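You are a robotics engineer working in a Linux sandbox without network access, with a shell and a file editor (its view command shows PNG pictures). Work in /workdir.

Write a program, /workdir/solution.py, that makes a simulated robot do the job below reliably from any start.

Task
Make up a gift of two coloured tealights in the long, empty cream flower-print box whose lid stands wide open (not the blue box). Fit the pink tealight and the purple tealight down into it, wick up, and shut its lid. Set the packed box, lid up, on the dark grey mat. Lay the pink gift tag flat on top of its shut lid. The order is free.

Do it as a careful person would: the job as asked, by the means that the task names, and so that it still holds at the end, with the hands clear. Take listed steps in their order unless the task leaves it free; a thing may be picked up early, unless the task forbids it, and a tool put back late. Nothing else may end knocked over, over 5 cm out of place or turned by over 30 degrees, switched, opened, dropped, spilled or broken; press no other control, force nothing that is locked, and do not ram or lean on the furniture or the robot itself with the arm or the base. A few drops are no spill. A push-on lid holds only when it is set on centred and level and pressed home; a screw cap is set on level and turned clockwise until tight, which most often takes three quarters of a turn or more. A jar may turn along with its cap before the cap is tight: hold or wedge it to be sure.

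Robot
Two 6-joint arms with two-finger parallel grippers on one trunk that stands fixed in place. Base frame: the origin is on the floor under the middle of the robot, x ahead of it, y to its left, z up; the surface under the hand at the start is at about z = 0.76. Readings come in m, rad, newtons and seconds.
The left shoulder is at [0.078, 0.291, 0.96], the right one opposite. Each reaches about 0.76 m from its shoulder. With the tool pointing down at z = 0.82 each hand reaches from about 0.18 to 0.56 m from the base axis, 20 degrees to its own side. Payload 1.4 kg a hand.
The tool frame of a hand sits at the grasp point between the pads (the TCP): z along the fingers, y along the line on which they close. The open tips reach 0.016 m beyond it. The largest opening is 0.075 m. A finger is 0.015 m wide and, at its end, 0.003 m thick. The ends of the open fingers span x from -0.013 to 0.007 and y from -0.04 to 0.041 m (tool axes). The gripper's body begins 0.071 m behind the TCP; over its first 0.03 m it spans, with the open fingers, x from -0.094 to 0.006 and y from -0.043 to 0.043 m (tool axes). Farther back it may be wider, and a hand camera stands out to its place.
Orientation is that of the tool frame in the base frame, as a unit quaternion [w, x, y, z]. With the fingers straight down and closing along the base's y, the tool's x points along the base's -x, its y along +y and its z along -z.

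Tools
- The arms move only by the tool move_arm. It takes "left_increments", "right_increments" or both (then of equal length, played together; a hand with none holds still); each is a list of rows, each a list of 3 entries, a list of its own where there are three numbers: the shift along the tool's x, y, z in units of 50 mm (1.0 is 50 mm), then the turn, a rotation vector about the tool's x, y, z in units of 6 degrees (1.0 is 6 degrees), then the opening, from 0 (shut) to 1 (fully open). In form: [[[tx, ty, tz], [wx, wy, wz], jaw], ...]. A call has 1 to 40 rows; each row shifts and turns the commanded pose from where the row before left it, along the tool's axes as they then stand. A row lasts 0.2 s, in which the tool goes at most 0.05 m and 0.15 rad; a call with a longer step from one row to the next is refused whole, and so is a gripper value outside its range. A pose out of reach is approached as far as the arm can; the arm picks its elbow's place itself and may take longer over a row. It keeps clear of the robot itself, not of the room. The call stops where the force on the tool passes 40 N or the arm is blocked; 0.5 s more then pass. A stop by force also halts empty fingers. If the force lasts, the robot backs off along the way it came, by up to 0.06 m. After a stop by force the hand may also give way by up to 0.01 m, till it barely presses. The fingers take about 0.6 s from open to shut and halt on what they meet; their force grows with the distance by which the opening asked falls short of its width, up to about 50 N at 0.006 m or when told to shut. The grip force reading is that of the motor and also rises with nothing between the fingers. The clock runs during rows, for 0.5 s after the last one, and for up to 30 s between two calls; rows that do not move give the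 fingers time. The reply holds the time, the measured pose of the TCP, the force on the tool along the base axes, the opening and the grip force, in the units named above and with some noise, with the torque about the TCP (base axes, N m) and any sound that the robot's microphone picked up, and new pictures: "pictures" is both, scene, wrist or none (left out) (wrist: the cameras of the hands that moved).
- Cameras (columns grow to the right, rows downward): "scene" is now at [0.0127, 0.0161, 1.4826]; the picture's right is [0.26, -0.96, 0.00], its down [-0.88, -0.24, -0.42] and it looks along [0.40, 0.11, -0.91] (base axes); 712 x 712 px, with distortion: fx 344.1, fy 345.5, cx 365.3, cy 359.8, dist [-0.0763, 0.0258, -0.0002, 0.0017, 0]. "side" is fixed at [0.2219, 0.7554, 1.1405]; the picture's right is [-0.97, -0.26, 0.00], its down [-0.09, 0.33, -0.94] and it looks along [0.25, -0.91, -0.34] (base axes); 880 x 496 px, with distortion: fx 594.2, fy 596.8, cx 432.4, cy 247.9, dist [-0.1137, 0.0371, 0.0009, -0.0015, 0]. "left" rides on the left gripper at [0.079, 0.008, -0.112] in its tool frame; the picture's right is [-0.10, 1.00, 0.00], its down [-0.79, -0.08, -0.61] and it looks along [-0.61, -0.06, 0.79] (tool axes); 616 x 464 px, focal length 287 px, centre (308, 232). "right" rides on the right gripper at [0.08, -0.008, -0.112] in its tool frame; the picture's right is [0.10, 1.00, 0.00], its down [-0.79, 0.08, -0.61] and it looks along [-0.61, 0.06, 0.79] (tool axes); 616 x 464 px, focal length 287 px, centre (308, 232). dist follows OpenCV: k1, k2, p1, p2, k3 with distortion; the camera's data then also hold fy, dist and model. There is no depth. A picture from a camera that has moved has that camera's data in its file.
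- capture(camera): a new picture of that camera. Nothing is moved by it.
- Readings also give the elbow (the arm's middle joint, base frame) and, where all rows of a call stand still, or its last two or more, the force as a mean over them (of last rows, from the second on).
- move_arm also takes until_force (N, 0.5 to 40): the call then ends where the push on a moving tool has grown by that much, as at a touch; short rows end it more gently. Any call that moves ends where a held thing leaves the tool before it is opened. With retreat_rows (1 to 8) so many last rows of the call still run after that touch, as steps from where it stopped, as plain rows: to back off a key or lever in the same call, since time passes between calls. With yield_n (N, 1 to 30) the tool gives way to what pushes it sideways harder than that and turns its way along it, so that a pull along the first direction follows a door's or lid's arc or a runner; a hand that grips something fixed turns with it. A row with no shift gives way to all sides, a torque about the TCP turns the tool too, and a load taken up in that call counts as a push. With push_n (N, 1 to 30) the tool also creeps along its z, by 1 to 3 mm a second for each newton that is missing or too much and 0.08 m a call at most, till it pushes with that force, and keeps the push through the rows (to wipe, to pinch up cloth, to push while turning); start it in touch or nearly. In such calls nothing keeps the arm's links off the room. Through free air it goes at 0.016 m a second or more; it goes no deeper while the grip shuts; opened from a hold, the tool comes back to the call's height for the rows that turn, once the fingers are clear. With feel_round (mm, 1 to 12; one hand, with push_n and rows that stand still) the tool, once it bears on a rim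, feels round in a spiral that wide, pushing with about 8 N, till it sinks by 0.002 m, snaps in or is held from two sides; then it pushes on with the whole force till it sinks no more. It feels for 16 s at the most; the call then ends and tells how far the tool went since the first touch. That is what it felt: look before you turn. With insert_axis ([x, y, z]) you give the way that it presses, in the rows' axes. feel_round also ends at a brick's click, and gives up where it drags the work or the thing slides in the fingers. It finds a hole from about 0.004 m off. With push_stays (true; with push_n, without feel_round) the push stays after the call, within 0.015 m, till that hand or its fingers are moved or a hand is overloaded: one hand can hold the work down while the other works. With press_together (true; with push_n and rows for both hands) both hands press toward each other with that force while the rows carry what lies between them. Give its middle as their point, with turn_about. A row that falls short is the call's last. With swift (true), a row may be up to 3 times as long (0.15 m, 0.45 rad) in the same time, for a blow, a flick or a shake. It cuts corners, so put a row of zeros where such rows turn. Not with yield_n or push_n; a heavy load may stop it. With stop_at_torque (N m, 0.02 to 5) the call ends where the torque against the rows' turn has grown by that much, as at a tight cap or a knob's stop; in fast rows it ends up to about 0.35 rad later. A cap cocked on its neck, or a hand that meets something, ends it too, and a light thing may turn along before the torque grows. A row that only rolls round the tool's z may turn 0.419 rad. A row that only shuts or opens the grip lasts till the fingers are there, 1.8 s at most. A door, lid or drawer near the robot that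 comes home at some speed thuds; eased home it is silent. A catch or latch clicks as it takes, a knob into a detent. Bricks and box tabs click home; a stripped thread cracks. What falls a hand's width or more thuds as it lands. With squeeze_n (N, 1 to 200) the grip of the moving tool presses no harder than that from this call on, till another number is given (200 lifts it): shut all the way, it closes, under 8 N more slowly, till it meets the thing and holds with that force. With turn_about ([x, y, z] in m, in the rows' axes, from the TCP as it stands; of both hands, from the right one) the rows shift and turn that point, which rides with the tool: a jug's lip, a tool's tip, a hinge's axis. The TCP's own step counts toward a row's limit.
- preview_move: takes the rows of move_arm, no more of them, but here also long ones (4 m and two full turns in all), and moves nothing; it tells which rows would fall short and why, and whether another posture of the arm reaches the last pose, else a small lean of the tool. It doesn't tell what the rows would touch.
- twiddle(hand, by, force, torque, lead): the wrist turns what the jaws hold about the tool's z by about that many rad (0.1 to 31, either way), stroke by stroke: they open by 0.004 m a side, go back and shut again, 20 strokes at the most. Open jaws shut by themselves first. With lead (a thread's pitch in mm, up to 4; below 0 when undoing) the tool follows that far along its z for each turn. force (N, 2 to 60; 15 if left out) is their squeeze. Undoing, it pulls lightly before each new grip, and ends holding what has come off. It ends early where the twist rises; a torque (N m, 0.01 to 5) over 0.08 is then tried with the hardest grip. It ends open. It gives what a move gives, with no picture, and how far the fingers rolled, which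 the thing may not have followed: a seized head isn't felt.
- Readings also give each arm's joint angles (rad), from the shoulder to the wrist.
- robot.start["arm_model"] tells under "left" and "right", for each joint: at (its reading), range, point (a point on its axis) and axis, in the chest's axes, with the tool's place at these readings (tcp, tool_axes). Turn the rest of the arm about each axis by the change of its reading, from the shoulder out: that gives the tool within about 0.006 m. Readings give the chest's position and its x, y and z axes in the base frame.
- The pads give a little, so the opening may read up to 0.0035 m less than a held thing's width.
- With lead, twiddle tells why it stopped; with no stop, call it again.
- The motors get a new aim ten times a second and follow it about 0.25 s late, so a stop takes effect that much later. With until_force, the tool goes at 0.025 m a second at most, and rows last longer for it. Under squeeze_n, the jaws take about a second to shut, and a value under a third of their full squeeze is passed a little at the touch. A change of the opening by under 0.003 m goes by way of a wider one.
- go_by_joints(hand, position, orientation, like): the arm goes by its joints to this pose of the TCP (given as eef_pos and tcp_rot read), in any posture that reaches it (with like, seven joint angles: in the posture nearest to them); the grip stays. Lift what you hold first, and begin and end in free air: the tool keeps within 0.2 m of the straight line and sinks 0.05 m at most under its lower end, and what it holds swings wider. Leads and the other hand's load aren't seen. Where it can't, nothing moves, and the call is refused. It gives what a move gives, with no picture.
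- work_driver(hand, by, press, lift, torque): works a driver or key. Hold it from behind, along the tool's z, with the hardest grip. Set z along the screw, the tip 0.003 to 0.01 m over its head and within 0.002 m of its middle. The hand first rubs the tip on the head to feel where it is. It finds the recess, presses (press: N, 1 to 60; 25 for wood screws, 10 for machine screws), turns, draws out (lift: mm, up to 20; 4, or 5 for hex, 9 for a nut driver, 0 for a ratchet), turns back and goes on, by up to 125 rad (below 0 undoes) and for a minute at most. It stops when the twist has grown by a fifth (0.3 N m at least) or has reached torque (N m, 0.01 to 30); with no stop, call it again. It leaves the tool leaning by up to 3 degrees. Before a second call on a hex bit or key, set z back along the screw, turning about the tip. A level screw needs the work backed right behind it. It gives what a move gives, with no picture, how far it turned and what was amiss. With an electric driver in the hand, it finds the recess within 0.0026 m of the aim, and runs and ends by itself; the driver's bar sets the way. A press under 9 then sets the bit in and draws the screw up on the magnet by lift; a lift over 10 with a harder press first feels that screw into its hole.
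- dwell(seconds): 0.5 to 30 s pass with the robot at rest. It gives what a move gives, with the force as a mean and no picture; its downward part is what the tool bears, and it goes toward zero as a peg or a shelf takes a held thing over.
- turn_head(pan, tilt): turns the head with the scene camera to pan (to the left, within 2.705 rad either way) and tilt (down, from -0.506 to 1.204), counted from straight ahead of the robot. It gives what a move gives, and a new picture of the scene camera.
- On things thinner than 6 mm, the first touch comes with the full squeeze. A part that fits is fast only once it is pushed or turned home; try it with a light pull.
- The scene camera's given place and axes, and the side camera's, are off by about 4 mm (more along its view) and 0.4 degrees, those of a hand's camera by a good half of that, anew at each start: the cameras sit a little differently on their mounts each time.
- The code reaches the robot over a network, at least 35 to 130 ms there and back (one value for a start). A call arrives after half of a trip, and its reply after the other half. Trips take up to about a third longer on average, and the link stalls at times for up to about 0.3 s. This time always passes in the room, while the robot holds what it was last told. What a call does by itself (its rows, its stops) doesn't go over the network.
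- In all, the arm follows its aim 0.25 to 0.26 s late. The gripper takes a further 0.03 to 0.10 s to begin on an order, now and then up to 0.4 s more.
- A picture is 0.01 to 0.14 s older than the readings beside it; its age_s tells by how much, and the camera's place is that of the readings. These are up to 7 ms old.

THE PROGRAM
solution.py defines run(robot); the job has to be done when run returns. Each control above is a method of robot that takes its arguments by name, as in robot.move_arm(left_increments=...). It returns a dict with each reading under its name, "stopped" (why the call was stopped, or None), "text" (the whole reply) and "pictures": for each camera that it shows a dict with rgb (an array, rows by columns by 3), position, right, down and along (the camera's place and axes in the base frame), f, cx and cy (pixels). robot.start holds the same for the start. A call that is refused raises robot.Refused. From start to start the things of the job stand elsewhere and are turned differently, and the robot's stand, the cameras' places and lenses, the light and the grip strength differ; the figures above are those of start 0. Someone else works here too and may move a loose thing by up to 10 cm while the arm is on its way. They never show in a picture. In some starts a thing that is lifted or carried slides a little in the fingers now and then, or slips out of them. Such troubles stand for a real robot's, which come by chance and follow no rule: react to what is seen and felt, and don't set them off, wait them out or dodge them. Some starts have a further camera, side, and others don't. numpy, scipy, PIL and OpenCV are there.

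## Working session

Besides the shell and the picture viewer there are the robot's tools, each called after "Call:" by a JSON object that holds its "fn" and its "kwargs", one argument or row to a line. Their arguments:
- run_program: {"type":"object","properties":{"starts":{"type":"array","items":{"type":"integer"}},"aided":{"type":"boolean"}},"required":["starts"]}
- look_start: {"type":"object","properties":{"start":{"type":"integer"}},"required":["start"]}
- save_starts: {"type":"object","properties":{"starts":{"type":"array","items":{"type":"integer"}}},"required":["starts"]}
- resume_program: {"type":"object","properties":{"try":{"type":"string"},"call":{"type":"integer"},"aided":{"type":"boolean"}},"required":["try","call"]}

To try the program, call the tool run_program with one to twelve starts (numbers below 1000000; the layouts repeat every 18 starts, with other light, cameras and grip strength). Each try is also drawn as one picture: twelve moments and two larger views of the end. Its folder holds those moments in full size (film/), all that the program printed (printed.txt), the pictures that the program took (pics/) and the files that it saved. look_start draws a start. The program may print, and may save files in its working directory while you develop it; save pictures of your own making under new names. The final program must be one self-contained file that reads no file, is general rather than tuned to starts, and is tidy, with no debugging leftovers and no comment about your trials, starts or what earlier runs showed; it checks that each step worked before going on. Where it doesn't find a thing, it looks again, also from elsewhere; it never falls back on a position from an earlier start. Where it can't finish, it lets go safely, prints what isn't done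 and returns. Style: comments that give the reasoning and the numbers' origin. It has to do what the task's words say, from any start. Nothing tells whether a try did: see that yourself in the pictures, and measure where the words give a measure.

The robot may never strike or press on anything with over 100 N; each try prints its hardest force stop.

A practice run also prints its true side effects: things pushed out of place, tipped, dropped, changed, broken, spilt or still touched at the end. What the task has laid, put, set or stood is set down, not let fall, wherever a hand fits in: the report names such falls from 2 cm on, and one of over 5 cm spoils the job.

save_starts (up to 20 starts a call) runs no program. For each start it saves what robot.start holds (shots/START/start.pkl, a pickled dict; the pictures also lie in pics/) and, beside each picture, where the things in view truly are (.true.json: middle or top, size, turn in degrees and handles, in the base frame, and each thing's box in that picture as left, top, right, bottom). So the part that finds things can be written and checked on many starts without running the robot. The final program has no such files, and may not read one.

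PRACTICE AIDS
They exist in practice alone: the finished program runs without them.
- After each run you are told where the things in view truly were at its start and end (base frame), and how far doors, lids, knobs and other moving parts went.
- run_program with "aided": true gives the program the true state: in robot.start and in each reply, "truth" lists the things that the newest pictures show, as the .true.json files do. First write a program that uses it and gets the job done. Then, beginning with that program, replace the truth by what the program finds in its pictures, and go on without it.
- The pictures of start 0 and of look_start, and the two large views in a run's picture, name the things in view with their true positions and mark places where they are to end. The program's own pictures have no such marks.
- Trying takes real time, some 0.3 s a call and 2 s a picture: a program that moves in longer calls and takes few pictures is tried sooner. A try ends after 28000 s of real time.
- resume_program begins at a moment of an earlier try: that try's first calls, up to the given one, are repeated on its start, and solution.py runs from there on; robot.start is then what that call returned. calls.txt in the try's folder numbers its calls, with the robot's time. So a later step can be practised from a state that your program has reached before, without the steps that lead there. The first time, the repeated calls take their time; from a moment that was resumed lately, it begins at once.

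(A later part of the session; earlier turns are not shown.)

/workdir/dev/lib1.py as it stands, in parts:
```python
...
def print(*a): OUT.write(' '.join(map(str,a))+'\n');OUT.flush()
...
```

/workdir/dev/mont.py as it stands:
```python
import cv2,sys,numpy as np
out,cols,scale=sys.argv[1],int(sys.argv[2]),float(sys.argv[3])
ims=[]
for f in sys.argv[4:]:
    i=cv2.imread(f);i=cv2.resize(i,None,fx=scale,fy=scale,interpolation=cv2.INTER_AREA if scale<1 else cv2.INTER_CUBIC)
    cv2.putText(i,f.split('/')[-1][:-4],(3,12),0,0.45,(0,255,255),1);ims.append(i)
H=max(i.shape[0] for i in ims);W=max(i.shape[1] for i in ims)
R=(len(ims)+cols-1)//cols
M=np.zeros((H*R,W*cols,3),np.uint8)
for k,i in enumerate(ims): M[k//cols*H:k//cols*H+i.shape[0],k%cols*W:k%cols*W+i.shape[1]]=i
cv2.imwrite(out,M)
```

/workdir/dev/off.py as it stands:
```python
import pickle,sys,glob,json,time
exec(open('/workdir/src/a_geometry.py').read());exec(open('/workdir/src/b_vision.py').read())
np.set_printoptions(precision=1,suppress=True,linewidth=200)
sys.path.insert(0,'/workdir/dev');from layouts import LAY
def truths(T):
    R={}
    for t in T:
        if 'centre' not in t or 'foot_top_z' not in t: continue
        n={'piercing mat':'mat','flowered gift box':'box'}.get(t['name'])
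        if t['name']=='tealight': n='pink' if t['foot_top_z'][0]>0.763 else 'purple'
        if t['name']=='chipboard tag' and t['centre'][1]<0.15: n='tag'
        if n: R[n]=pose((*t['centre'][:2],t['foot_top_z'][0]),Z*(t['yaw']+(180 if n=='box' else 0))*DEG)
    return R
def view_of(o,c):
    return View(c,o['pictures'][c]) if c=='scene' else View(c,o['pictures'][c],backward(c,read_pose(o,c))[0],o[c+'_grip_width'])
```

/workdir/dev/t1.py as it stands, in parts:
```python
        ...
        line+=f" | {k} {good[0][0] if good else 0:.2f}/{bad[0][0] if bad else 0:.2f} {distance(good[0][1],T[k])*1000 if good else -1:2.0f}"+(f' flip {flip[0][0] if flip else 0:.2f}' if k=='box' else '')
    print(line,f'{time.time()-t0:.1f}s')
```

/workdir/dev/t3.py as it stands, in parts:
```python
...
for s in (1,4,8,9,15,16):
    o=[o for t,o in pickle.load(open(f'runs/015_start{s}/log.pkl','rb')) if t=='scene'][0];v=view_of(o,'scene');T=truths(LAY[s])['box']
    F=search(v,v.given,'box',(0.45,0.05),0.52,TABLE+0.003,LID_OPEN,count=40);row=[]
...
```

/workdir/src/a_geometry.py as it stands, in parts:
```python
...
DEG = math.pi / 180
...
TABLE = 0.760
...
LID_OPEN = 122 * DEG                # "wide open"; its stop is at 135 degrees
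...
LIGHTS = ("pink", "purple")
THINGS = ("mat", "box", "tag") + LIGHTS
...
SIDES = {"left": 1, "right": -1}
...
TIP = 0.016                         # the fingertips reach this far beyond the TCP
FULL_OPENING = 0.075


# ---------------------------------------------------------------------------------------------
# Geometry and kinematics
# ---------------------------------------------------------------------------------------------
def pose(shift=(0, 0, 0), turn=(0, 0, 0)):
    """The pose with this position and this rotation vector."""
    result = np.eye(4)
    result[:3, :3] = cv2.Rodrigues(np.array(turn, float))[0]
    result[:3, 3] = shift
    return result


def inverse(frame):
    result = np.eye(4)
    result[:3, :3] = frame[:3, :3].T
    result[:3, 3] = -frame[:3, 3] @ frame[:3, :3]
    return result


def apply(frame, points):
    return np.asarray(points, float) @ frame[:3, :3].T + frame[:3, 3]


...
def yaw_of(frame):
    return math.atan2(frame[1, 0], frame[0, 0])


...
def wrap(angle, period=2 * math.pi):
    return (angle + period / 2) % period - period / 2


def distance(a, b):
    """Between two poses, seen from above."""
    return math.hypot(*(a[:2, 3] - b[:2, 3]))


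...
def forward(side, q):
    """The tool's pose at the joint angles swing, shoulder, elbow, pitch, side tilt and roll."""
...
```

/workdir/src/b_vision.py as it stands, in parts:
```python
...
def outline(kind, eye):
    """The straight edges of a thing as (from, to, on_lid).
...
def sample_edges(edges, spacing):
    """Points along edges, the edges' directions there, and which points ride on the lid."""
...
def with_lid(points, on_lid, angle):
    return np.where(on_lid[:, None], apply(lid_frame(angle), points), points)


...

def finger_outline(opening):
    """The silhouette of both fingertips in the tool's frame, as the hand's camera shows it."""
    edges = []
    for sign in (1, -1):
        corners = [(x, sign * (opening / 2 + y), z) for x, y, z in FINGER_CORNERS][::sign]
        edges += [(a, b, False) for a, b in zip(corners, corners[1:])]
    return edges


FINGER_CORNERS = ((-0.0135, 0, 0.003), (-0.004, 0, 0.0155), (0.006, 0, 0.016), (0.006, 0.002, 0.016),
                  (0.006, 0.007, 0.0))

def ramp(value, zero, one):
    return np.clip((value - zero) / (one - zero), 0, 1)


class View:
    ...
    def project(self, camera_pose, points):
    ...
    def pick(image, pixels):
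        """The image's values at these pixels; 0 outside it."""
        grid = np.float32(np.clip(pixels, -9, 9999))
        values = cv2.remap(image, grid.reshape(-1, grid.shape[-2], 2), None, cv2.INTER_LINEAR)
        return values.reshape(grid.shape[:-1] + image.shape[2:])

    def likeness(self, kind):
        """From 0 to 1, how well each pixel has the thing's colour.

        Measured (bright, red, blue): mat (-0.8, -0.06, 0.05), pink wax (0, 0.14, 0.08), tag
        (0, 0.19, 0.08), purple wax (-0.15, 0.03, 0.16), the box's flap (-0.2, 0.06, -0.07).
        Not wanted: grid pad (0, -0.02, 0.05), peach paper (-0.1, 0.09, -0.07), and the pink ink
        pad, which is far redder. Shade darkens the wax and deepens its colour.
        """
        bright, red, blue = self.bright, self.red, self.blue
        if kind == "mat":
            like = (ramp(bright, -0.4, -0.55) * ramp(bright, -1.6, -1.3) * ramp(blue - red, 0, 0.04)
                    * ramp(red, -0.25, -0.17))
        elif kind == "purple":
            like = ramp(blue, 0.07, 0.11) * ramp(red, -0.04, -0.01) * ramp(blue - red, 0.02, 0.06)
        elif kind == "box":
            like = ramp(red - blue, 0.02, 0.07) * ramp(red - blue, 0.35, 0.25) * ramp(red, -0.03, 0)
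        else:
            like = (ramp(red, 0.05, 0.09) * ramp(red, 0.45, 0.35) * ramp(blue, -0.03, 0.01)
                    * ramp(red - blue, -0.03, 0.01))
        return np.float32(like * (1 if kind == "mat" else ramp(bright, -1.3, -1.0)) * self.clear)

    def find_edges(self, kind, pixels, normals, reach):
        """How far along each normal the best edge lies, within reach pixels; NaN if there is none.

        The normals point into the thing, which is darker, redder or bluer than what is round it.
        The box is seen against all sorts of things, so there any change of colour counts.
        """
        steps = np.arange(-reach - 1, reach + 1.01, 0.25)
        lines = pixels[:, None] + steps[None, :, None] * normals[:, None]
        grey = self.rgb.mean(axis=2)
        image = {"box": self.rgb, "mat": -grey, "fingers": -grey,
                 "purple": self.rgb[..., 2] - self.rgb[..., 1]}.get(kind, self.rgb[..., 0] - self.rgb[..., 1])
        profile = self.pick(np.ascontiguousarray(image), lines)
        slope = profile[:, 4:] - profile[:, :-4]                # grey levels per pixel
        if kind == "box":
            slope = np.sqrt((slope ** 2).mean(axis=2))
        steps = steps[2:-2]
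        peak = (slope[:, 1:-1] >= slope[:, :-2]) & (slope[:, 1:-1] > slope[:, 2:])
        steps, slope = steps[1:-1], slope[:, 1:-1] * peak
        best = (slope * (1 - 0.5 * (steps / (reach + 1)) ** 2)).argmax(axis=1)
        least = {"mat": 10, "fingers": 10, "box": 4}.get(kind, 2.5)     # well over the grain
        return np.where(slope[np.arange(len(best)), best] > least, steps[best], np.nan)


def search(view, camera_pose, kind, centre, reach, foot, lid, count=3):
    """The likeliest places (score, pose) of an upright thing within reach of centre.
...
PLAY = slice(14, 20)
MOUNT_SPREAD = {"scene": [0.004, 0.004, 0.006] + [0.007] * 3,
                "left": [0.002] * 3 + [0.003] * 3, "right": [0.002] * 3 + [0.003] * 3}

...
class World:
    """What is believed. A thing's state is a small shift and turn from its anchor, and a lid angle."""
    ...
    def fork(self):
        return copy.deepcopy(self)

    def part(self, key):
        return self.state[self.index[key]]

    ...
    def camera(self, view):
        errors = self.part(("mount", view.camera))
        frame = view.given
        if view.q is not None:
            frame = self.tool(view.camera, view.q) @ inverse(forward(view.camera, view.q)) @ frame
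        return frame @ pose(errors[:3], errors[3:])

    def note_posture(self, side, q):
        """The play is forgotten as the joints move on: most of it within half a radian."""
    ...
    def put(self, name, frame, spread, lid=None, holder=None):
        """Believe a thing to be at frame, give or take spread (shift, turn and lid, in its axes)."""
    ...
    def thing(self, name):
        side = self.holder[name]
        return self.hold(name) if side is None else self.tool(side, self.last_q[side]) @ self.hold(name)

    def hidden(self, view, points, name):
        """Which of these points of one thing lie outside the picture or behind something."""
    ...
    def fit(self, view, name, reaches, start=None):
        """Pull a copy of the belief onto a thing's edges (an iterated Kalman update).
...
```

```bash
cd /workdir && cat > dev/f2.py <<'E'
exec(open('/workdir/dev/off.py').read())
from scipy.optimize import least_squares
np.set_printoptions(precision=2)
D=[]
for s in range(18):
  o=pickle.load(open(f'shots/{s}/start.pkl','rb'))
  for c in ('left','right'):
    v=view_of(o,c);D.append((v,inverse(forward(c,v.q))@v.given,s,c))
def corners(p): return [(p[0],0,-0.004),(p[1],0,0.0105),(p[2],0,0.016),(p[3],0,0.016),(p[3],p[4],0.016),(0.003,p[5],0.002)]
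def geom(C):
    E=[]
    for sg in (1,-1):
        c=[(x,sg*(0.0375+y),z) for x,y,z in C][::sg];E+=list(zip(c,c[1:]))
    N=[6,3,3,2,6];N=N+N[::-1]
    P=np.array([np.array(a)+(np.array(b)-a)*(i+.5)/n for (a,b),n in zip(E,N) for i in range(n)]);Dd=np.array([np.array(b)-a for (a,b),n in zip(E,N) for i in range(n)])
    return P,Dd
p0=np.array([-0.016,-0.009,-0.003,0.003,0.002,0.006]);p=p0.copy();M=np.zeros((36,6));sp=np.array([0.002]*3+[0.003]*3)
cam=lambda c0,m:c0@pose(m[:3],m[3:])
for it,reach in enumerate((12,8,5,3,3,2,2,2)):
    S=[]
    for i,(v,c0,s,c) in enumerate(D):
        P,Dd=geom(corners(p));h=v.project(cam(c0,M[i]),P);t=v.project(cam(c0,M[i]),P+Dd*0.01)-h;n=t[:,::-1]*(1,-1)/np.linalg.norm(t,axis=1)[:,None]
        g=v.find_edges('fingers',h,-n if SG<0 else n,reach) if (SG:=int(sys.argv[1])) else 0
        n=n*SG;ok=np.isfinite(g);T=h+n*np.nan_to_num(g)[:,None];S.append((T,n,ok))
        r=least_squares(lambda m:np.r_[(((v.project(cam(c0,m*sp),P)-T)*n).sum(1))[ok]/0.7,m],M[i]/sp,loss='soft_l1');M[i]=r.x*sp
    def f(x):
        P,_=geom(corners(x[:6]/1000));d=x[6:]/1000
        return np.concatenate([(((v.project(cam(c0,M[i]+d),P)-S[i][0])*S[i][1]).sum(1))[S[i][2]] for i,(v,c0,*_) in enumerate(D)]+[(x[:6]-p0*1000)/3,(M.mean(0)+d)/sp*6*3])
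    r=least_squares(f,np.r_[p*1000,np.zeros(6)],loss='soft_l1',f_scale=0.5);p=r.x[:6]/1000;M+=r.x[6:]/1000
    print(p*1000,np.median(np.abs(r.fun)).round(2),np.mean([s[2].mean() for s in S]).round(2),M.mean(0)*1000,M.std(0)*1000)
print([tuple(map(float,np.round(c,4))) for c in corners(p)])
P,_=geom(corners(p))
R=np.array([np.where(S[i][2],((v.project(cam(c0,M[i]),P)-S[i][0])*S[i][1]).sum(1),np.nan) for i,(v,c0,*_) in enumerate(D)])
print(np.nanmedian(np.abs(R),axis=1));print(np.nanmedian(R,axis=0));print(M[:2]*1000,M[26:28]*1000)
E
python3 dev/f2.py 1;python3 dev/f2.py -1
```

```text
[-17.51  -9.94  12.82   1.35   2.68   1.53] 1.54 0.17 [ 0.24 -3.75  4.31  0.02  0.02 -0.01] [2.68 4.94 8.53 0.35 0.44 0.86]
[-17.39 -15.77  16.42   1.12   3.31   0.38] 0.75 0.22 [ 0.13 -1.05  4.83  0.02  0.02  0.01] [ 2.42  4.16 11.71  0.5   0.39  1.22]
[-18.53 -13.42  -0.34   0.1    3.23  -0.26] 0.41 0.22 [ 0.39 -1.73  0.05  0.02  0.02  0.01] [2.36 5.91 7.23 0.45 0.38 0.72]
[-19.72 -14.07  -1.14   0.07   3.23  -0.42] 0.27 0.23 [ 0.51 -0.03 -0.05  0.01  0.02  0.01] [2.62 2.09 6.04 0.35 0.45 0.52]
[-16.95 -15.45  -1.93   0.54   3.36  -0.58] 0.39 0.2 [ 0.7  -0.09  0.01  0.02  0.02  0.01] [2.91 1.95 4.27 0.3  0.48 0.44]
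[-17.86 -14.85  -1.31   0.85   3.43  -0.64] 0.37 0.2 [ 0.8  -0.11  0.01  0.02  0.02  0.01] [2.89 1.68 4.36 0.28 0.51 1.02]
[-18.34 -14.99  -1.89   0.99   3.49  -0.68] 0.37 0.2 [ 0.72 -0.12  0.02  0.02  0.02  0.01] [2.92 1.68 4.34 0.29 0.5  1.62]
[-18.09 -14.28  -2.24   1.09   3.51  -0.73] 0.37 0.21 [ 0.71 -0.13  0.02  0.02  0.02  0.01] [2.91 1.67 4.41 0.29 0.51 0.79]
[(-0.0181, 0.0, -0.004), (-0.0143, 0.0, 0.0105), (-0.0022, 0.0, 0.016), (0.0011, 0.0, 0.016), (0.0011, 0.0035, 0.016), (0.003, -0.0007, 0.002)]
[0.51 0.64 0.46 0.41 0.33 0.24 0.28 0.29 0.31 0.16 0.35 0.41 0.29 0.33 0.43 0.14 0.1  0.22 0.26 0.22 0.53 0.14 0.43 0.34  nan 0.52 0.52 0.48 0.33 0.42 0.53 0.32 0.28 0.42 0.27 0.4 ]
[  nan   nan   nan  0.73  1.04   nan   nan   nan  1.63  1.4   0.26 -1.28  1.86  0.28 -0.04 -0.    0.18 -0.02  0.17 -0.02  0.13  0.07  0.11 -0.07 -0.15 -0.19  0.32 -0.18 -1.02  0.28  1.66   nan   nan
   nan -1.12 -0.33   nan  0.61 -1.23  0.21]
[[ 2.58 -3.35 11.48  0.5   0.99  0.22]
 [ 1.68 -0.66  3.39  0.14  0.03 -0.23]] [[ 2.24 -5.33 -1.01  0.72  0.72  0.24]
 [-0.68 -0.52 -0.2   0.14 -0.68 -0.23]]
[-22.61 -11.26  -5.51   4.03   2.84   6.27] 0.25 0.97 [ 0.49  0.97  1.21 -0.02  0.02 -0.01] [1.77 1.44 2.56 0.37 0.37 1.74]
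[-23.65 -11.55  -6.2    4.37   2.77   6.39] 0.18 1.0 [ 0.5   0.91  1.18 -0.02  0.02 -0.  ] [1.73 1.47 2.69 0.36 0.42 1.15]
[-23.29 -11.58  -6.12   4.5    2.72   6.47] 0.21 1.0 [ 0.49  0.82  1.16 -0.02  0.02 -0.01] [1.73 1.48 2.67 0.35 0.43 1.11]
[-23.25 -11.45  -6.08   4.61   2.7    6.58] 0.22 1.0 [ 0.49  0.73  1.11 -0.02  0.02 -0.  ] [1.73 1.48 2.68 0.35 0.44 1.07]
[-23.13 -11.37  -5.98   4.71   2.72   6.64] 0.23 1.0 [ 0.49  0.64  1.05 -0.02  0.02 -0.01] [1.74 1.47 2.68 0.35 0.42 1.18]
[-23.06 -11.33  -5.91   4.83   2.7    6.73] 0.23 1.0 [ 0.49  0.56  1.01 -0.02  0.02 -0.  ] [1.74 1.48 2.69 0.35 0.43 1.17]
[-22.97 -11.22  -5.84   4.92   2.7    6.8 ] 0.23 1.0 [ 0.49  0.48  0.94 -0.02  0.02 -0.  ] [1.74 1.47 2.68 0.37 0.41 1.19]
[-22.88 -11.09  -5.74   5.     2.72   6.88] 0.23 1.0 [ 0.49  0.42  0.88 -0.02  0.02  0.  ] [1.74 1.47 2.66 0.36 0.42 1.09]
[(-0.0229, 0.0, -0.004), (-0.0111, 0.0, 0.0105), (-0.0057, 0.0, 0.016), (0.005, 0.0, 0.016), (0.005, 0.0027, 0.016), (0.003, 0.0069, 0.002)]
[0.22 0.24 0.21 0.21 0.23 0.24 0.2  0.13 0.25 0.18 0.24 0.24 0.22 0.24 0.26 0.26 0.22 0.27 0.19 0.25 0.24 0.23 0.25 0.23 0.24 0.2  0.23 0.22 0.2  0.24 0.24 0.19 0.21 0.22 0.22 0.25]
[-0.26 -0.    0.06  0.01 -0.   -0.22 -0.21 -0.    0.   -0.01  0.2   0.02 -0.25  0.24  0.    0.01 -0.   -0.01 -0.03 -0.04  0.01  0.01  0.    0.    0.01 -0.01  0.26 -0.3  -0.02 -0.   -0.03 -0.    0.05
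 -0.03 -0.19  0.07  0.02  0.03 -0.01 -0.22]
[[-3.3   0.72  1.23 -0.21 -0.68  0.17]
 [-2.5  -2.53  0.51  0.74 -0.5  -0.98]] [[-0.6   2.97 -2.59 -0.45 -0.32  0.28]
 [ 1.25 -0.46  3.57  0.23  0.53  0.53]]/workdir/dev/f2.py:34: RuntimeWarning: All-NaN slice encountered
  print(np.nanmedian(np.abs(R),axis=1));print(np.nanmedian(R,axis=0));print(M[:2]*1000,M[26:28]*1000)
```

```bash
cd /workdir && python3 - <<'E'
s=open('src/b_vision.py').read()
a=s.index('def finger_outline');b=s.index('def ramp')
s=s[:a]+'''def finger_outline(opening):
    """The silhouette of both fingertips in the tool's frame, as the hand's camera shows it."""
    edges = []
    for sign in (1, -1):
        corners = [(x, sign * (opening / 2 + y), z) for x, y, z in FINGER_CORNERS][::sign]
        edges += [(a, b, False) for a, b in zip(corners, corners[1:])]
    return edges


'''+s[b:]
s=s.replace("the box's flap (-0.2, 0.06, -0.07)","the box's flap (-0.16, 0.03, -0.04)")
s=s.replace('''MOUNT_SPREAD = {"scene": [0.004, 0.004, 0.006] + [0.007] * 3,
                "left": [0.002] * 3 + [0.003] * 3, "right": [0.002] * 3 + [0.003] * 3}''','''HAND_MOUNT_SPREAD = [0.002, 0.002, 0.003] + [0.003] * 3
MOUNT_SPREAD = {"scene": [0.004, 0.004, 0.006] + [0.007] * 3,
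                "left": HAND_MOUNT_SPREAD, "right": HAND_MOUNT_SPREAD}''')
open('src/b_vision.py','w').write(s)
s=open('src/a_geometry.py').read()
s=s.replace('''FULL_OPENING = 0.075
''','''FULL_OPENING = 0.075
# Round one fingertip, in the tool's axes with y counted from the finger's inner face.
FINGER_CORNERS = ((0.0034, 0.0069, 0.002), (0.0054, 0.0027, TIP), (0.0054, 0, TIP), (-0.0054, 0, TIP),
                  (-0.0107, 0, 0.0105), (-0.0225, 0, -0.004))
''')
open('src/a_geometry.py','w').write(s)
E
cat > dev/f3.py <<'E'
exec(open('/workdir/dev/off.py').read())
for r in sys.argv[1:]:
    L=pickle.load(open(f'runs/{r}/log.pkl','rb'))
    print(r,len(L),[(i,t,list(o.get('pictures') or {})) for i,(t,o) in enumerate(L) if o.get('pictures')][:70])
E
python3 dev/f3.py 003_start0 009_start0 011_start0 015_start1 | cut -c1-1500
```

```text
003_start0 78 [(0, 'start', ['scene', 'right', 'left', 'side']), (3, 'head', ['scene']), (5, 'rand', ['left']), (6, 'rand', ['left']), (7, 'rand', ['left']), (8, 'rand', ['left']), (9, 'rand', ['left']), (10, 'rand', ['left']), (11, 'rand', ['left']), (12, 'rand', ['left']), (13, 'rand', ['left']), (14, 'rand', ['left']), (15, 'rand', ['left']), (16, 'rand', ['left']), (17, 'rand', ['left']), (18, 'rand', ['left']), (19, 'rand', ['left']), (20, 'rand', ['left']), (22, 'small', ['left']), (23, 'small', ['left']), (24, 'small', ['left']), (25, 'small', ['left']), (26, 'small', ['left']), (27, 'small', ['left']), (28, 'small', ['left']), (29, 'small', ['left']), (30, 'small', ['left']), (31, 'small', ['left']), (32, 'small', ['left']), (33, 'small', ['left']), (34, 'small', ['left']), (35, 'jaw', ['left']), (36, 'jaw', ['left']), (37, 'jaw', ['left']), (38, 'jaw', ['left']), (42, 'rand', ['right']), (43, 'rand', ['right']), (44, 'rand', ['right']),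 (45, 'rand', ['right']), (46, 'rand', ['right']), (47, 'rand', ['right']), (48, 'rand', ['right']), (49, 'rand', ['right']), (50, 'rand', ['right']), (51, 'rand', ['right']), (52, 'rand', ['right']), (53, 'rand', ['right']), (54, 'rand', ['right']), (55, 'rand', ['right']), (56, 'rand', ['right']), (57, 'rand', ['right']), (59, 'small', ['right']), (60, 'small', ['right']), (61, 'small', ['right']), (62, 'small', ['right']), (63, 'small', ['right']), (64, 'small', ['right']), (65, 'small', ['right']), (66, 'small', ['right']), (67, 's
009_start0 13 [(0, 'line', ['left']), (1, 'line', ['left']), (2, 'line', ['left']), (3, 'grip', ['left']), (4, 'line', ['scene', 'left']), (5, 'line', ['scene', 'left']), (6, 'line', ['left']), (7, 'grip', ['left']), (8, 'line', ['scene', 'left']), (12, 'line', ['scene', 'left'])]
011_start0 126 [(0, 'line', ['left']), (4, 'line', ['left']), (5, 'line', ['left']), (6, 'line', ['left']), (8, 'line', ['left']), (12, 'line', ['left']), (15, 'line', ['left']), (16, 'line', ['left']), (17, 'line', ['left']), (19, 'line', ['left']), (23, 'line', ['left']), (26, 'line', ['left']), (27, 'line', ['left']), (28, 'line', ['left']), (30, 'line', ['left']), (35, 'line', ['left']), (38, 'line', ['left']), (39, 'line', ['left']), (40, 'line', ['left']), (42, 'line', ['left']), (47, 'line', ['left']), (51, 'line', ['left']), (52, 'line', ['left']), (53, 'line', ['left']), (55, 'line', ['left']), (60, 'line', ['left']), (64, 'line', ['left']), (66, 'line', ['left']), (71, 'line', ['left']), (75, 'line', ['left']), (77, 'line', ['left']), (82, 'line', ['left']), (86, 'line', ['left']), (88, 'line', ['left']), (93, 'line', ['left']), (97, 'line', ['left']), (99, 'line', ['left']), (103, 'line', ['left']), (107, 'line', ['left']), (109, 'line', ['left']), (114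, 'line', ['left']), (118, 'line', ['left']), (120, 'line', ['left']), (125, 'line', ['left'])]
015_start1 7 [(2, 'scene', ['scene']), (3, 'go', ['left']), (4, 'go', ['left'])]
```

```bash
cd /workdir && python3 - <<'E'
s=open('src/b_vision.py').read()
s=s.replace('''            like = ramp(red - blue, 0.02, 0.07) * ramp(red - blue, 0.35, 0.25) * ramp(red, -0.03, 0)
''','''            like = (ramp(red - blue, 0.02, 0.06) * ramp(red - blue, 0.25, 0.18) * ramp(red, -0.03, 0)
                    * ramp(bright, -0.65, -0.45))
''')
open('src/b_vision.py','w').write(s)
E
cat > dev/t4.py <<'E'
exec(open('/workdir/dev/off.py').read())
pics=[(s,[o for t,o in pickle.load(open(f'runs/015_start{s}/log.pkl','rb')) if t=='scene'][0]) for s in (1,4,8,9,15,16)]
pics+=[(s,pickle.load(open(f'shots/{s}/start.pkl','rb'))) for s in range(18)]
for s,o in pics:
    v=view_of(o,'scene');T=truths(LAY[s]);t0=time.time();line=f'{s:2d}'
    for k in sys.argv[1:]:
      F=search(v,v.given,k,(0.45,0.05),0.52,TABLE+(0.003 if k in('box','pink') else 0),LID_OPEN,count=10 if k=='box' else 3)
      good=[];bad=[]
      for sc,P in F:
        w=World();w.put(k,P,(0.01,0.01,0.003 if k in ('box','pink') else 0.0005,0.003,0.003,0.1*(k not in LIGHTS),0.1*(k=='box')),LID_OPEN)
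        f=w.fit(v,k,(3,2,2,1.5));Q=f.world.thing(k)
        ok=distance(Q,T[k])<0.02 and (k!='box' or abs(wrap(yaw_of(Q)-yaw_of(T[k])))<0.2)
        (good if ok else bad).append(f"{sc:.2f}/{f.support:.2f}"+(f"({(Q[0,3]-T[k][0,3])*1000:.0f},{(Q[1,3]-T[k][1,3])*1000:.0f},{wrap(yaw_of(Q)-yaw_of(T[k]),math.pi)/DEG*(k not in LIGHTS):.1f},{f.world.lid/DEG*(k=='box'):.0f})" if ok else f"@{Q[0,3]:.2f},{Q[1,3]:.2f}"))
      line+=f' | {k} '+' '.join(good[:3 if k=='box' else 1])+' X '+' '.join(bad[:2 if k=='box' else 1])
    print(line,f'{time.time()-t0:.1f}s')
E
python3 dev/t4.py box
```

```text
 1 | box 0.77/0.88(-0,-1,-0.2,123) 0.73/0.84(-1,-6,-0.5,124) 0.61/0.85(2,10,-0.2,123) X 0.61/0.86@0.92,-0.10 0.59/0.83@0.50,0.03 1.4s
 4 | box 0.84/0.85(5,10,-0.1,122) 0.65/0.80(3,17,-0.1,122) 0.63/0.78(5,2,-0.5,122) X 0.61/0.77@0.49,0.08 0.59/0.70@0.42,0.05 1.3s
 8 | box 0.85/0.78(3,3,0.1,121) 0.69/0.73(-6,5,2.0,123) 0.65/0.77(6,1,0.1,121) X 0.63/0.82@0.77,0.49 0.62/0.73@0.33,0.26 1.3s
 9 | box 0.79/0.97(3,6,-0.4,127) 0.64/0.89(2,8,-0.4,127) 0.60/0.68(-11,5,-10.4,119) X 0.62/0.76@0.97,-0.14 0.57/0.65@0.48,-0.00 1.3s
15 | box 0.79/0.90(-6,-6,1.4,123) 0.68/0.93(-4,-3,1.2,124) 0.67/0.83(-7,-16,0.6,123) X 0.63/0.71@0.91,-0.10 0.56/0.76@0.49,0.05 1.3s
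16 | box 0.85/0.91(11,-1,-0.2,122) 0.67/0.86(9,7,0.1,122) 0.65/0.91(11,-4,-0.1,123) X 0.57/0.70@0.47,-0.02 0.57/0.61@0.40,-0.01 1.3s
 0 | box 0.82/0.87(4,1,-0.3,123) 0.72/0.89(3,-1,-0.3,124) 0.63/0.87(3,4,-0.3,123) X 0.58/0.77@0.88,-0.10 0.55/0.72@0.49,0.09 1.2s
 1 | box 0.76/0.89(2,-1,0.1,124) 0.67/0.78(0,-10,-1.3,124) 0.61/0.80(5,8,0.1,124) X 0.61/0.75@0.92,-0.10 0.58/0.55@0.44,0.05 1.3s
 2 | box 0.80/0.77(-3,3,-0.7,119) 0.65/0.74(-5,13,0.9,121) 0.63/0.64(-12,1,7.0,120) X 0.60/0.64@0.53,0.08 0.59/0.73@0.91,-0.10 1.4s
 3 | box 0.83/0.87(-0,-3,-0.0,122) 0.77/0.77(-3,8,-0.2,121) 0.58/0.79(2,-18,-0.2,122) X 0.59/0.76@0.41,0.04 0.55/0.63@0.41,0.05 1.4s
 4 | box 0.77/0.83(3,11,-0.9,123) 0.67/0.81(1,19,-1.0,123) 0.65/0.85(2,8,-0.9,123) X 0.62/0.84@0.87,-0.09 0.62/0.69@0.48,0.09 1.4s
 5 | box 0.74/0.81(-5,5,0.7,123) 0.59/0.63(-18,4,8.5,120) 0.58/0.81(-3,8,1.9,125) X 0.63/0.70@0.91,-0.09 0.57/0.58@0.46,0.05 1.5s
 6 | box 0.76/0.70(6,-0,1.0,122) 0.70/0.71(4,13,1.4,121) 0.58/0.65(-3,8,8.2,124) X 0.65/0.64@0.55,-0.03 0.62/0.72@0.93,-0.15 1.4s
 7 | box 0.58/0.70(-2,-15,-1.5,122) 0.57/0.73(-3,-2,-1.1,122) 0.46/0.73(1,-16,-1.4,123) X 0.59/0.78@0.86,-0.10 0.58/0.82@0.49,-0.01 1.3s
 8 | box 0.81/0.74(2,4,0.3,121) 0.70/0.76(-6,6,0.6,122) 0.63/0.77(5,2,0.2,121) X 0.73/0.52@0.17,-0.39 0.64/0.53@0.17,-0.40 1.4s
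 9 | box 0.61/0.79(-4,4,-10.5,124) 0.60/0.77(7,7,-4.3,125) 0.60/0.74(4,-17,-1.6,124) X 0.67/0.74@0.97,-0.14 0.61/0.63@0.56,0.01 1.4s
10 | box 0.82/0.84(-6,-0,0.6,121) 0.64/0.86(-5,3,0.9,122) 0.64/0.88(-5,-3,0.7,122) X 0.61/0.77@0.46,0.04 0.59/0.76@0.92,-0.10 1.3s
11 | box 0.83/0.87(5,4,-0.4,122) 0.65/0.89(7,-12,-0.8,123) 0.64/0.87(3,11,-0.4,122) X 0.58/0.74@0.42,0.05 0.57/0.73@0.87,-0.10 1.3s
12 | box 0.74/0.75(-2,3,-0.7,121) 0.71/0.72(-4,14,-0.4,121) 0.56/0.63(-2,-7,-0.2,121) X 0.61/0.77@0.91,-0.14 0.58/0.70@0.46,0.01 1.4s
13 | box 0.77/0.81(8,2,-1.0,123) 0.66/0.79(10,-1,-1.1,122) 0.63/0.87(5,5,-0.4,122) X 0.61/0.68@0.59,-0.02 0.60/0.58@0.52,-0.05 1.4s
14 | box 0.80/0.71(-7,2,-0.2,121) 0.64/0.72(-6,-0,-0.4,121) 0.62/0.73(-9,11,1.3,122) X 0.62/0.73@0.91,-0.10 0.57/0.66@0.52,0.07 1.6s
15 | box 0.75/0.89(-2,-3,1.0,124) 0.67/0.86(-1,-0,1.1,124) 0.65/0.80(-6,-18,-0.1,124) X 0.61/0.71@0.91,-0.10 0.56/0.78@0.49,0.05 1.4s
16 | box 0.85/0.91(12,-1,-0.3,123) 0.70/0.88(13,-4,-0.2,123) 0.63/0.83(11,8,-0.2,123) X 0.62/0.74@0.47,-0.02 0.58/0.74@0.40,-0.01 1.3s
17 | box 0.77/0.80(6,1,-0.4,122) 0.68/0.80(5,10,1.4,121) 0.60/0.71(-2,3,-9.4,120) X 0.57/0.76@0.94,-0.19 0.56/0.69@0.47,-0.06 1.4s
```

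```bash
cd /workdir && python3 - <<'E'
s=open('src/b_vision.py').read()
s=s.replace('''        profile = self.pick(np.ascontiguousarray(image), lines)
''','''        image, sideways = np.ascontiguousarray(image), normals[:, None, ::-1] * (1, -1)
        profile = np.mean([self.pick(image, lines + sideways * k) for k in (-1.5, 0, 1.5)], axis=0)
''')
s+='''
    def blur(self, view, name):
        """By how many pixels a thing's middle may be off in this view (one standard deviation)."""
        active = np.flatnonzero(self.cov.diagonal() > 0)

        def middle():
            return view.project(self.camera(view), self.thing(name)[:3, 3])

        here, slopes = middle(), np.zeros((2, len(self.state)))
        for k in active:
            self.state[k] += 1e-4
            slopes[:, k] = (middle() - here) / 1e-4
            self.state[k] -= 1e-4
        return math.sqrt(np.trace(slopes @ self.cov @ slopes.T))
'''
open('src/b_vision.py','w').write(s)
E
cat > dev/t5.py <<'E'
exec(open('/workdir/dev/off.py').read())
s=open('/workdir/dev/cal.py').read();exec(s[s.index('CAL='):])
run,st=sys.argv[1],int(sys.argv[2]);L=pickle.load(open(f'runs/{run}/log.pkl','rb'));T=truths(LAY[st])
def spread(k,xy=0.02): return (xy,xy,0.0025 if k in ('box','pink') else 0.0004,0.004,0.004,0.2*(k not in LIGHTS),0.08*(k=='box'))
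w=World();o=[o for t,o in L if t in('head','scene')][0];v=view_of(o,'scene')
for k in THINGS:
    sc,P=search(v,w.camera(v),k,(0.45,0.05),0.42,TABLE+(0.0025 if k in('box','pink') else 0),LID_OPEN,1)[0]
    if distance(P,T[k])>0.03: print('miss',k,sc);continue
    w.put(k,P,spread(k),LID_OPEN if k=='box' else None);f=w.fit(v,k,(3,2,2,1.5));w=f.world;print(k,round(sc,2),f[1:])
def draw(w,v,name):
    im=cv2.resize(np.uint8(v.rgb[...,::-1]),None,fx=1.5,fy=1.5,interpolation=cv2.INTER_CUBIC)
    for k in w.anchor:
        F=w.thing(k);p,d,l=sample_edges(outline(k,apply(inverse(F),w.camera(v)[:3,3])),0.004);p=apply(F,with_lid(p,l,w.lid));p=p[~w.hidden(v,p,k)] 
        for u in v.project(w.camera(v),p): cv2.circle(im,tuple(np.int32((u+0.5)*1.5)),1,(0,0,255),-1)
    cv2.imwrite(f'v/{name}.png',im)
o=pickle.load(open(f'shots/{st}/start.pkl','rb')) if run[:3]!='003' else L[0][1]
for c in SIDES:
    v=view_of(o,c);f=w.fit(v,'fingers',(12,8,4,2,1.5));w=f.world;print(c,f[1:],w.part(('mount',c))*1000)
for i,(t,o) in enumerate(L):
  if t in('start','head','scene','jaw','small'):continue
  for c in (o.get('pictures') or {}):
    if c not in SIDES: continue
    v=view_of(o,c);w.note_posture(c,v.q);line=f'{i} {c[0]}';t0=time.time()
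    for k in THINGS:
        if k not in w.anchor: continue
        F=w.thing(k);u=v.project(w.camera(v),F[None,:3,3])
        if not(-30<u[0,0]<646 and -30<u[0,1]<400):continue
        b=w.blur(v,k)
        if b>3:
            sc,P=search(v,w.camera(v),k,F[:2,3],0.06,F[2,3],w.lid,1)[0]
            if sc<0.5: line+=f' | {k} b{b:.0f} sc{sc:.2f}';continue
            if k!='box': P=P@pose(turn=Z*(wrap(yaw_of(P)-yaw_of(F),math.pi)*(k not in LIGHTS)+yaw_of(F)-yaw_of(P)))
            f=w.fit(v,k,(10,7,4,3,2,2),P)
        else: f=w.fit(v,k,(6,4,2,2))
        line+=f' | {k} b{b:.0f} {f.support:.2f}/{f.seen} s{f.surprise:.0f}'
        if f.support>0.6 and f.surprise<30: w=f.world
        elif f.seen>=10: line+='!'
    draw(w,v,f'w{i}');print(line,f'{time.time()-t0:.1f}s')
for k in w.anchor:
    F=w.thing(k);print(k,(F[:3,3]-T[k][:3,3])*1000,round(wrap(yaw_of(F)-yaw_of(T[k]),math.pi)/DEG,1),np.sqrt(w.cov.diagonal()[w.index[k]])*1000)
print(w.lid/DEG)
for c in SIDES: print(w.part(('arm',c))*1000,w.part(('mount',c))*1000)
E
python3 dev/t5.py 003_start0 0
```

```text
mat 1.0 (1.0, 112, np.float64(0.39047749342101035))
box 0.84 (0.8714285714285714, 210, np.float64(0.1626312351606237))
tag 1.0 (1.0, 44, np.float64(0.053796610615293394))
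pink 0.99 (1.0, 32, np.float64(0.2929547800559925))
purple 1.0 (1.0, 32, np.float64(0.3013559431110583))
left (1.0, 72, np.float64(2.981602926054419)) [-3.2  0.3  1.4 -0.1 -1.2  0. ]
right (1.0, 72, np.float64(3.593467029856302)) [-2.4 -2.8 -0.   1.  -0.7 -0. ]
5 l | mat b45 0.94/67 s1 | box b3 sc0.38 | pink b5 0.81/21 s3 | purple b2 0.00/5 s0 0.4s
6 l | mat b4 0.95/88 s1 | box b2 0.78/189 s1 | tag b2 0.00/8 s0 | pink b1 0.00/0 s0 | purple b2 1.00/29 s3 0.3s
7 l | tag b10 1.00/33 s1 | pink b3 1.00/32 s1 0.2s
8 l | mat b3 0.99/91 s3 | box b1 0.70/77 s1 | purple b1 1.00/32 s1 0.2s
9 l | box b2 0.67/152 s2 | tag b2 1.00/26 s0 | pink b1 1.00/20 s2 | purple b2 1.00/16 s1 0.3s
10 l | mat b2 1.00/102 s2 | box b1 0.77/106 s0 | tag b1 1.00/21 s0 | pink b1 0.00/0 s0 | purple b1 0.00/0 s0 0.3s
11 l | mat b3 1.00/70 s4 | box b1 0.75/106 s0 | tag b1 1.00/17 s1 | pink b0 1.00/18 s1 | purple b1 1.00/32 s1 0.4s
12 l | box b2 0.79/68 s1 | tag b2 1.00/44 s1 | pink b1 1.00/12 s1 0.2s
13 l | mat b3 0.99/87 s3 | box b1 0.85/117 s0 | tag b1 0.00/0 s0 | pink b1 0.00/9 s0 | purple b1 1.00/32 s2 0.3s
14 l | box b2 0.76/213 s0 | pink b1 1.00/12 s1 | purple b2 0.92/13 s3 0.2s
15 l | box b2 0.67/220 s4 | pink b1 1.00/19 s3 | purple b1 1.00/32 s1 0.2s
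16 l | box b2 0.68/74 s2 | tag b1 0.00/8 s0 | pink b1 0.00/0 s0 0.1s
17 l | mat b3 0.99/79 s2 | box b1 0.75/75 s1 | tag b1 1.00/44 s0 | pink b0 1.00/22 s0 | purple b1 0.00/0 s0 0.4s
18 l | mat b2 1.00/73 s4 | box b1 0.61/154 s0 | pink b1 0.00/4 s0 | purple b1 1.00/32 s0 0.3s
19 l | box b2 0.73/224 s1 | pink b1 1.00/26 s3 | purple b1 1.00/32 s1 0.2s
20 l | mat b3 1.00/59 s0 | box b1 0.69/153 s0 | pink b1 1.00/15 s0 | purple b1 1.00/32 s1 0.3s
42 r | box b33 sc0.28 | tag b29 1.00/44 s3 | pink b2 0.00/8 s0 0.3s
43 r | mat b7 sc0.03 | box b5 sc0.28 | pink b5 sc0.08 | purple b6 sc0.00 0.3s
44 r | mat b7 sc0.00 | box b6 0.80/165 s2 | tag b4 sc0.47 | pink b1 1.00/22 s0 | purple b1 0.00/0 s0 0.4s
45 r | box b4 sc0.23 | tag b4 1.00/38 s2 | pink b2 1.00/32 s3 | purple b2 0.95/19 s1 0.4s
46 r | mat b3 1.00/58 s7 | box b1 0.91/81 s2 | tag b1 1.00/44 s1 | pink b0 1.00/32 s1 | purple b1 0.00/0 s0 0.3s
47 r | box b3 0.57/198 s1! | pink b2 0.00/4 s0 | purple b3 0.80/20 s0 0.2s
48 r | box b2 0.00/0 s0 | tag b3 1.00/37 s1 | pink b1 1.00/25 s1 | purple b1 0.00/7 s0 0.2s
49 r | mat b2 0.00/5 s0 | box b2 0.66/152 s1 | tag b2 1.00/31 s4 | pink b1 0.00/0 s0 | purple b1 0.00/0 s0 0.2s
50 r | mat b5 0.97/66 s0 | box b1 0.66/114 s0 | tag b2 1.00/44 s0 | pink b0 0.00/6 s0 | purple b1 0.00/3 s0 0.3s
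51 r | box b2 0.64/86 s4 | pink b1 1.00/32 s2 | purple b1 0.00/0 s0 0.2s
52 r | mat b3 1.00/108 s3 | box b1 0.60/206 s1! | pink b3 1.00/17 s1 | purple b1 1.00/32 s1 0.4s
53 r | box b3 0.67/66 s1 | tag b1 1.00/39 s1 | pink b1 0.00/0 s0 0.2s
54 r | mat b2 1.00/36 s0 | box b1 0.73/130 s0 | tag b1 1.00/44 s2 | pink b0 0.00/6 s0 | purple b0 0.00/0 s0 0.3s
55 r | mat b2 1.00/110 s1 | box b1 0.64/128 s1 | pink b1 1.00/32 s0 | purple b0 1.00/25 s1 0.3s
56 r | mat b3 1.00/53 s12 | box b1 0.65/132 s1 | pink b1 1.00/12 s4 | purple b1 1.00/17 s1 0.3s
57 r | mat b2 1.00/94 s3 | box b1 0.77/91 s1 | pink b1 1.00/10 s1 | purple b0 1.00/32 s0 0.3s
mat [-0.1  0.8 -0.2] -0.0 [3.5 3.2 0.3 2.  2.4 6.1 0. ]
box [ 1.7 -0.2  0.4] 0.1 [3.8 3.2 0.4 3.4 2.4 6.5 5.2]
tag [ 0.3 -1.6 -0.2] 0.0 [3.4 3.4 0.4 2.6 2.9 6.5 0. ]
pink [ 1.9 -0.7 -0.2] -70.0 [3.2 3.8 0.4 3.2 3.1 0.  0. ]
purple [1.6 1.6 0.2] -21.0 [3.6 3.9 0.3 3.4 3.2 0.  0. ]
121.44144045408665
[ -4.9   6.7   9.6  14.9 -27.8  14.    3.4  -1.9   0.4   2.2 -20.    1.2   7.9   8.5  -0.    0.4  -0.1   2.6   0.1  -2.3] [-3.1  0.7  1.   1.6 -2.3 -0.7]
[ -4.8   9.5   6.5  46.6   1.8 -33.1  10.2   1.   -1.2  -3.2 -21.3  -0.1  13.   15.7   0.   -0.7   0.6   1.6   0.9  -0.8] [-2.2 -2.5 -0.4  2.9 -2.3 -0.8]
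```

```bash
cd /workdir && python3 dev/mont.py v/m.png 2 1 v/w15.png v/w19.png v/w52.png v/w47.png
```

```text
(no output)
```

View /workdir/v/m.png

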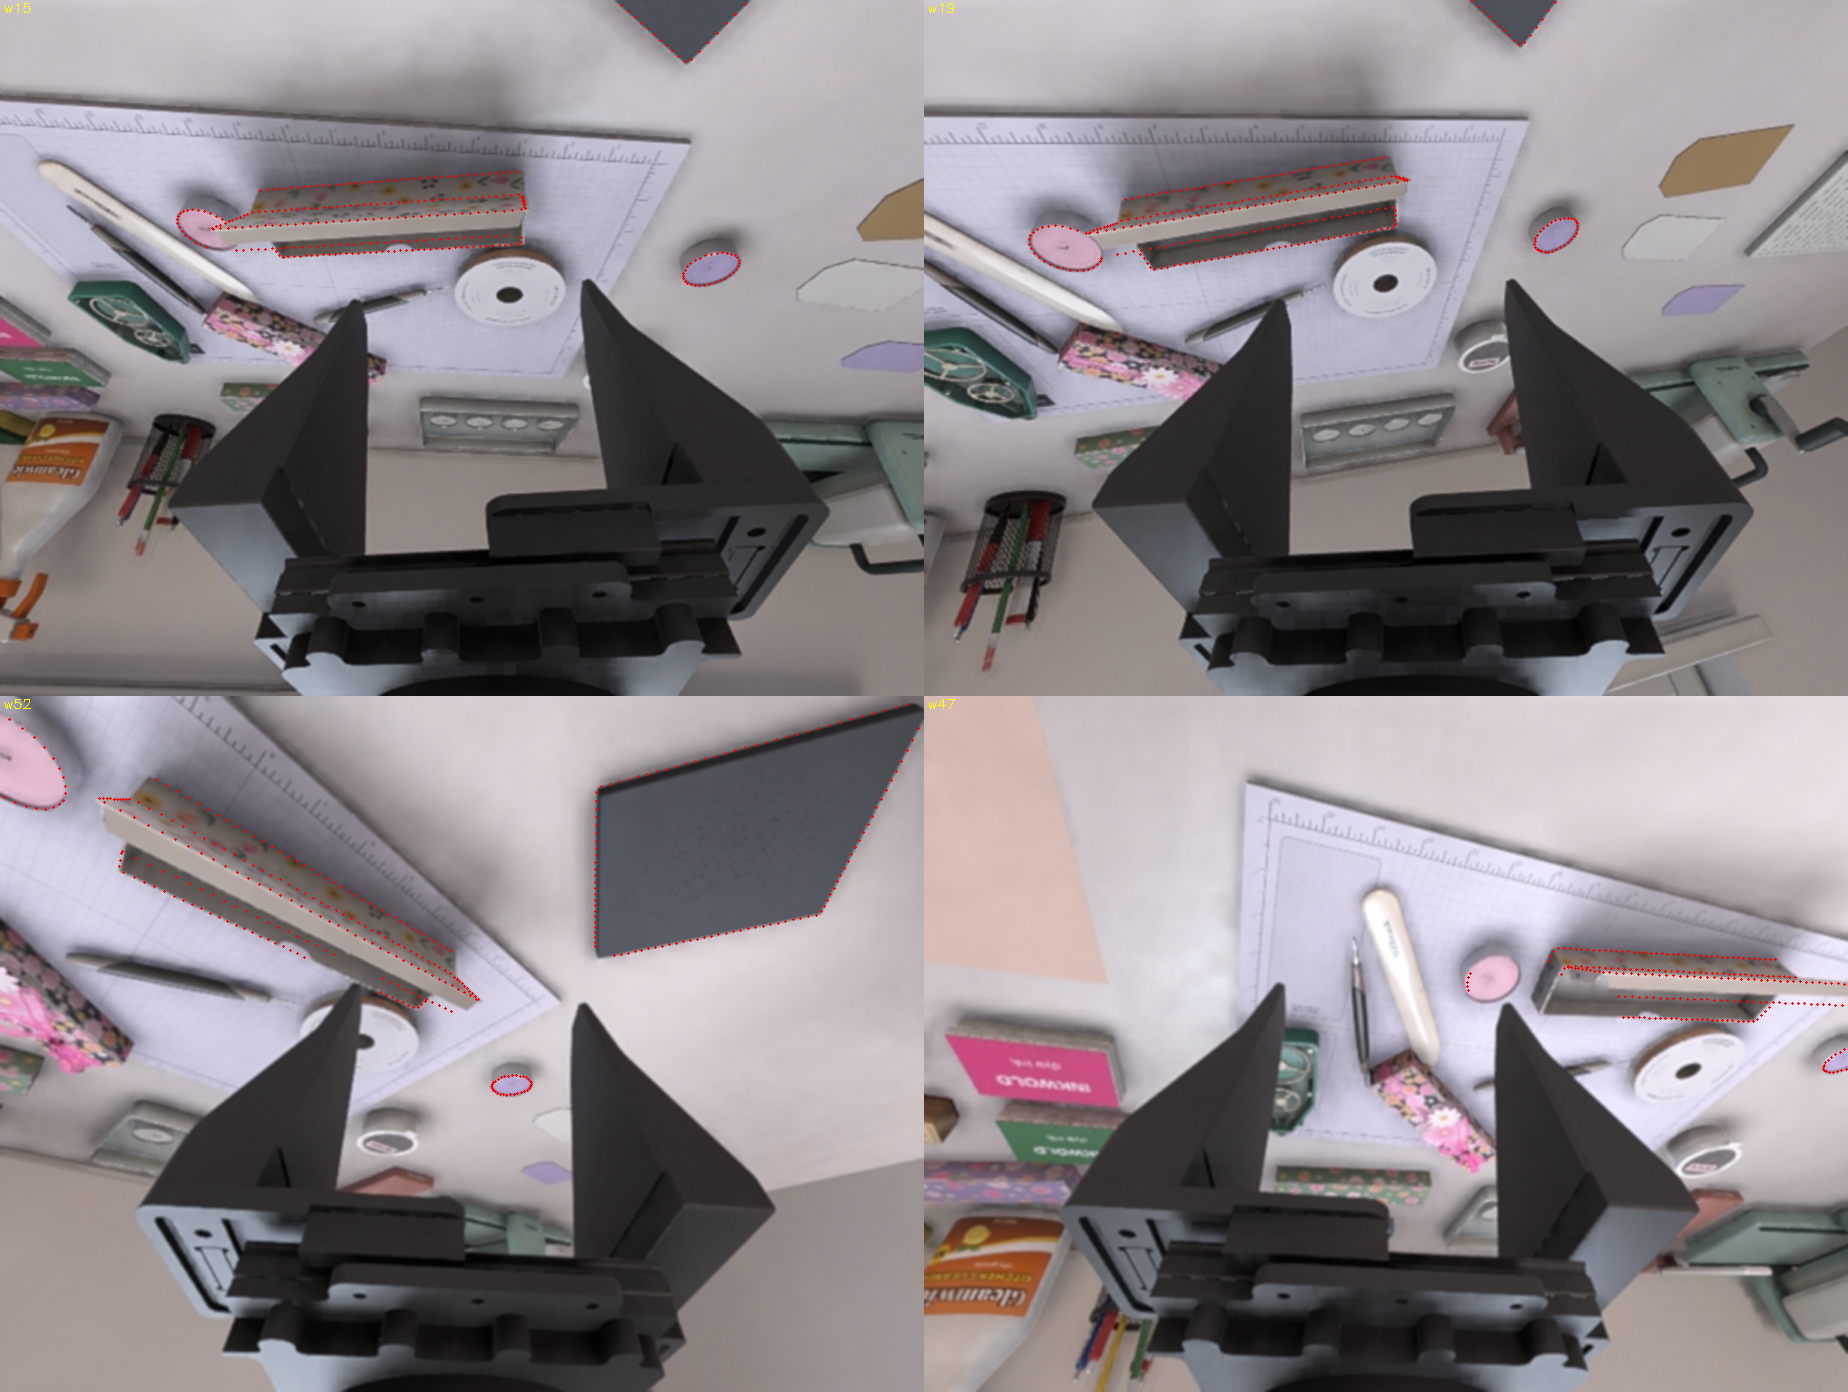

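```bash
cd /workdir && cat >> dev/t5.py <<'E'
if len(sys.argv)>3:
    VS=[view_of(o,c) for t,o in L if t=='rand' for c in o['pictures']]
    def score():
        r=[];ww=w.fork();ww.cov[ww.index['box'][6],ww.index['box'][6]]+=0.02**2
        for v in VS[::2]:
            ww.note_posture(v.camera,v.q);f=ww.fit(v,'box',(4,2,1.5))
            if f.seen>60:r.append(f.support)
        return np.mean(r)
    for FLAP in (0.006,0.007,0.0075,0.008,0.009): print('flap',FLAP,score())
    FLAP=0.0075
    for LID_WIDTH in (0.0385,0.039,0.0395,0.040,0.0405): print('lw',LID_WIDTH,score())
E
python3 dev/t5.py 003_start0 0 c | tail -10
```

```text
flap 0.006 0.6923907753071179
flap 0.007 0.7684014691773065
flap 0.0075 0.8289814313201072
flap 0.008 0.8358635783066178
flap 0.009 0.8380577737936089
lw 0.0385 0.8216356675484798
lw 0.039 0.8330030067597392
lw 0.0395 0.8289814313201072
lw 0.04 0.8311567425415315
lw 0.0405 0.8260702635686873
```

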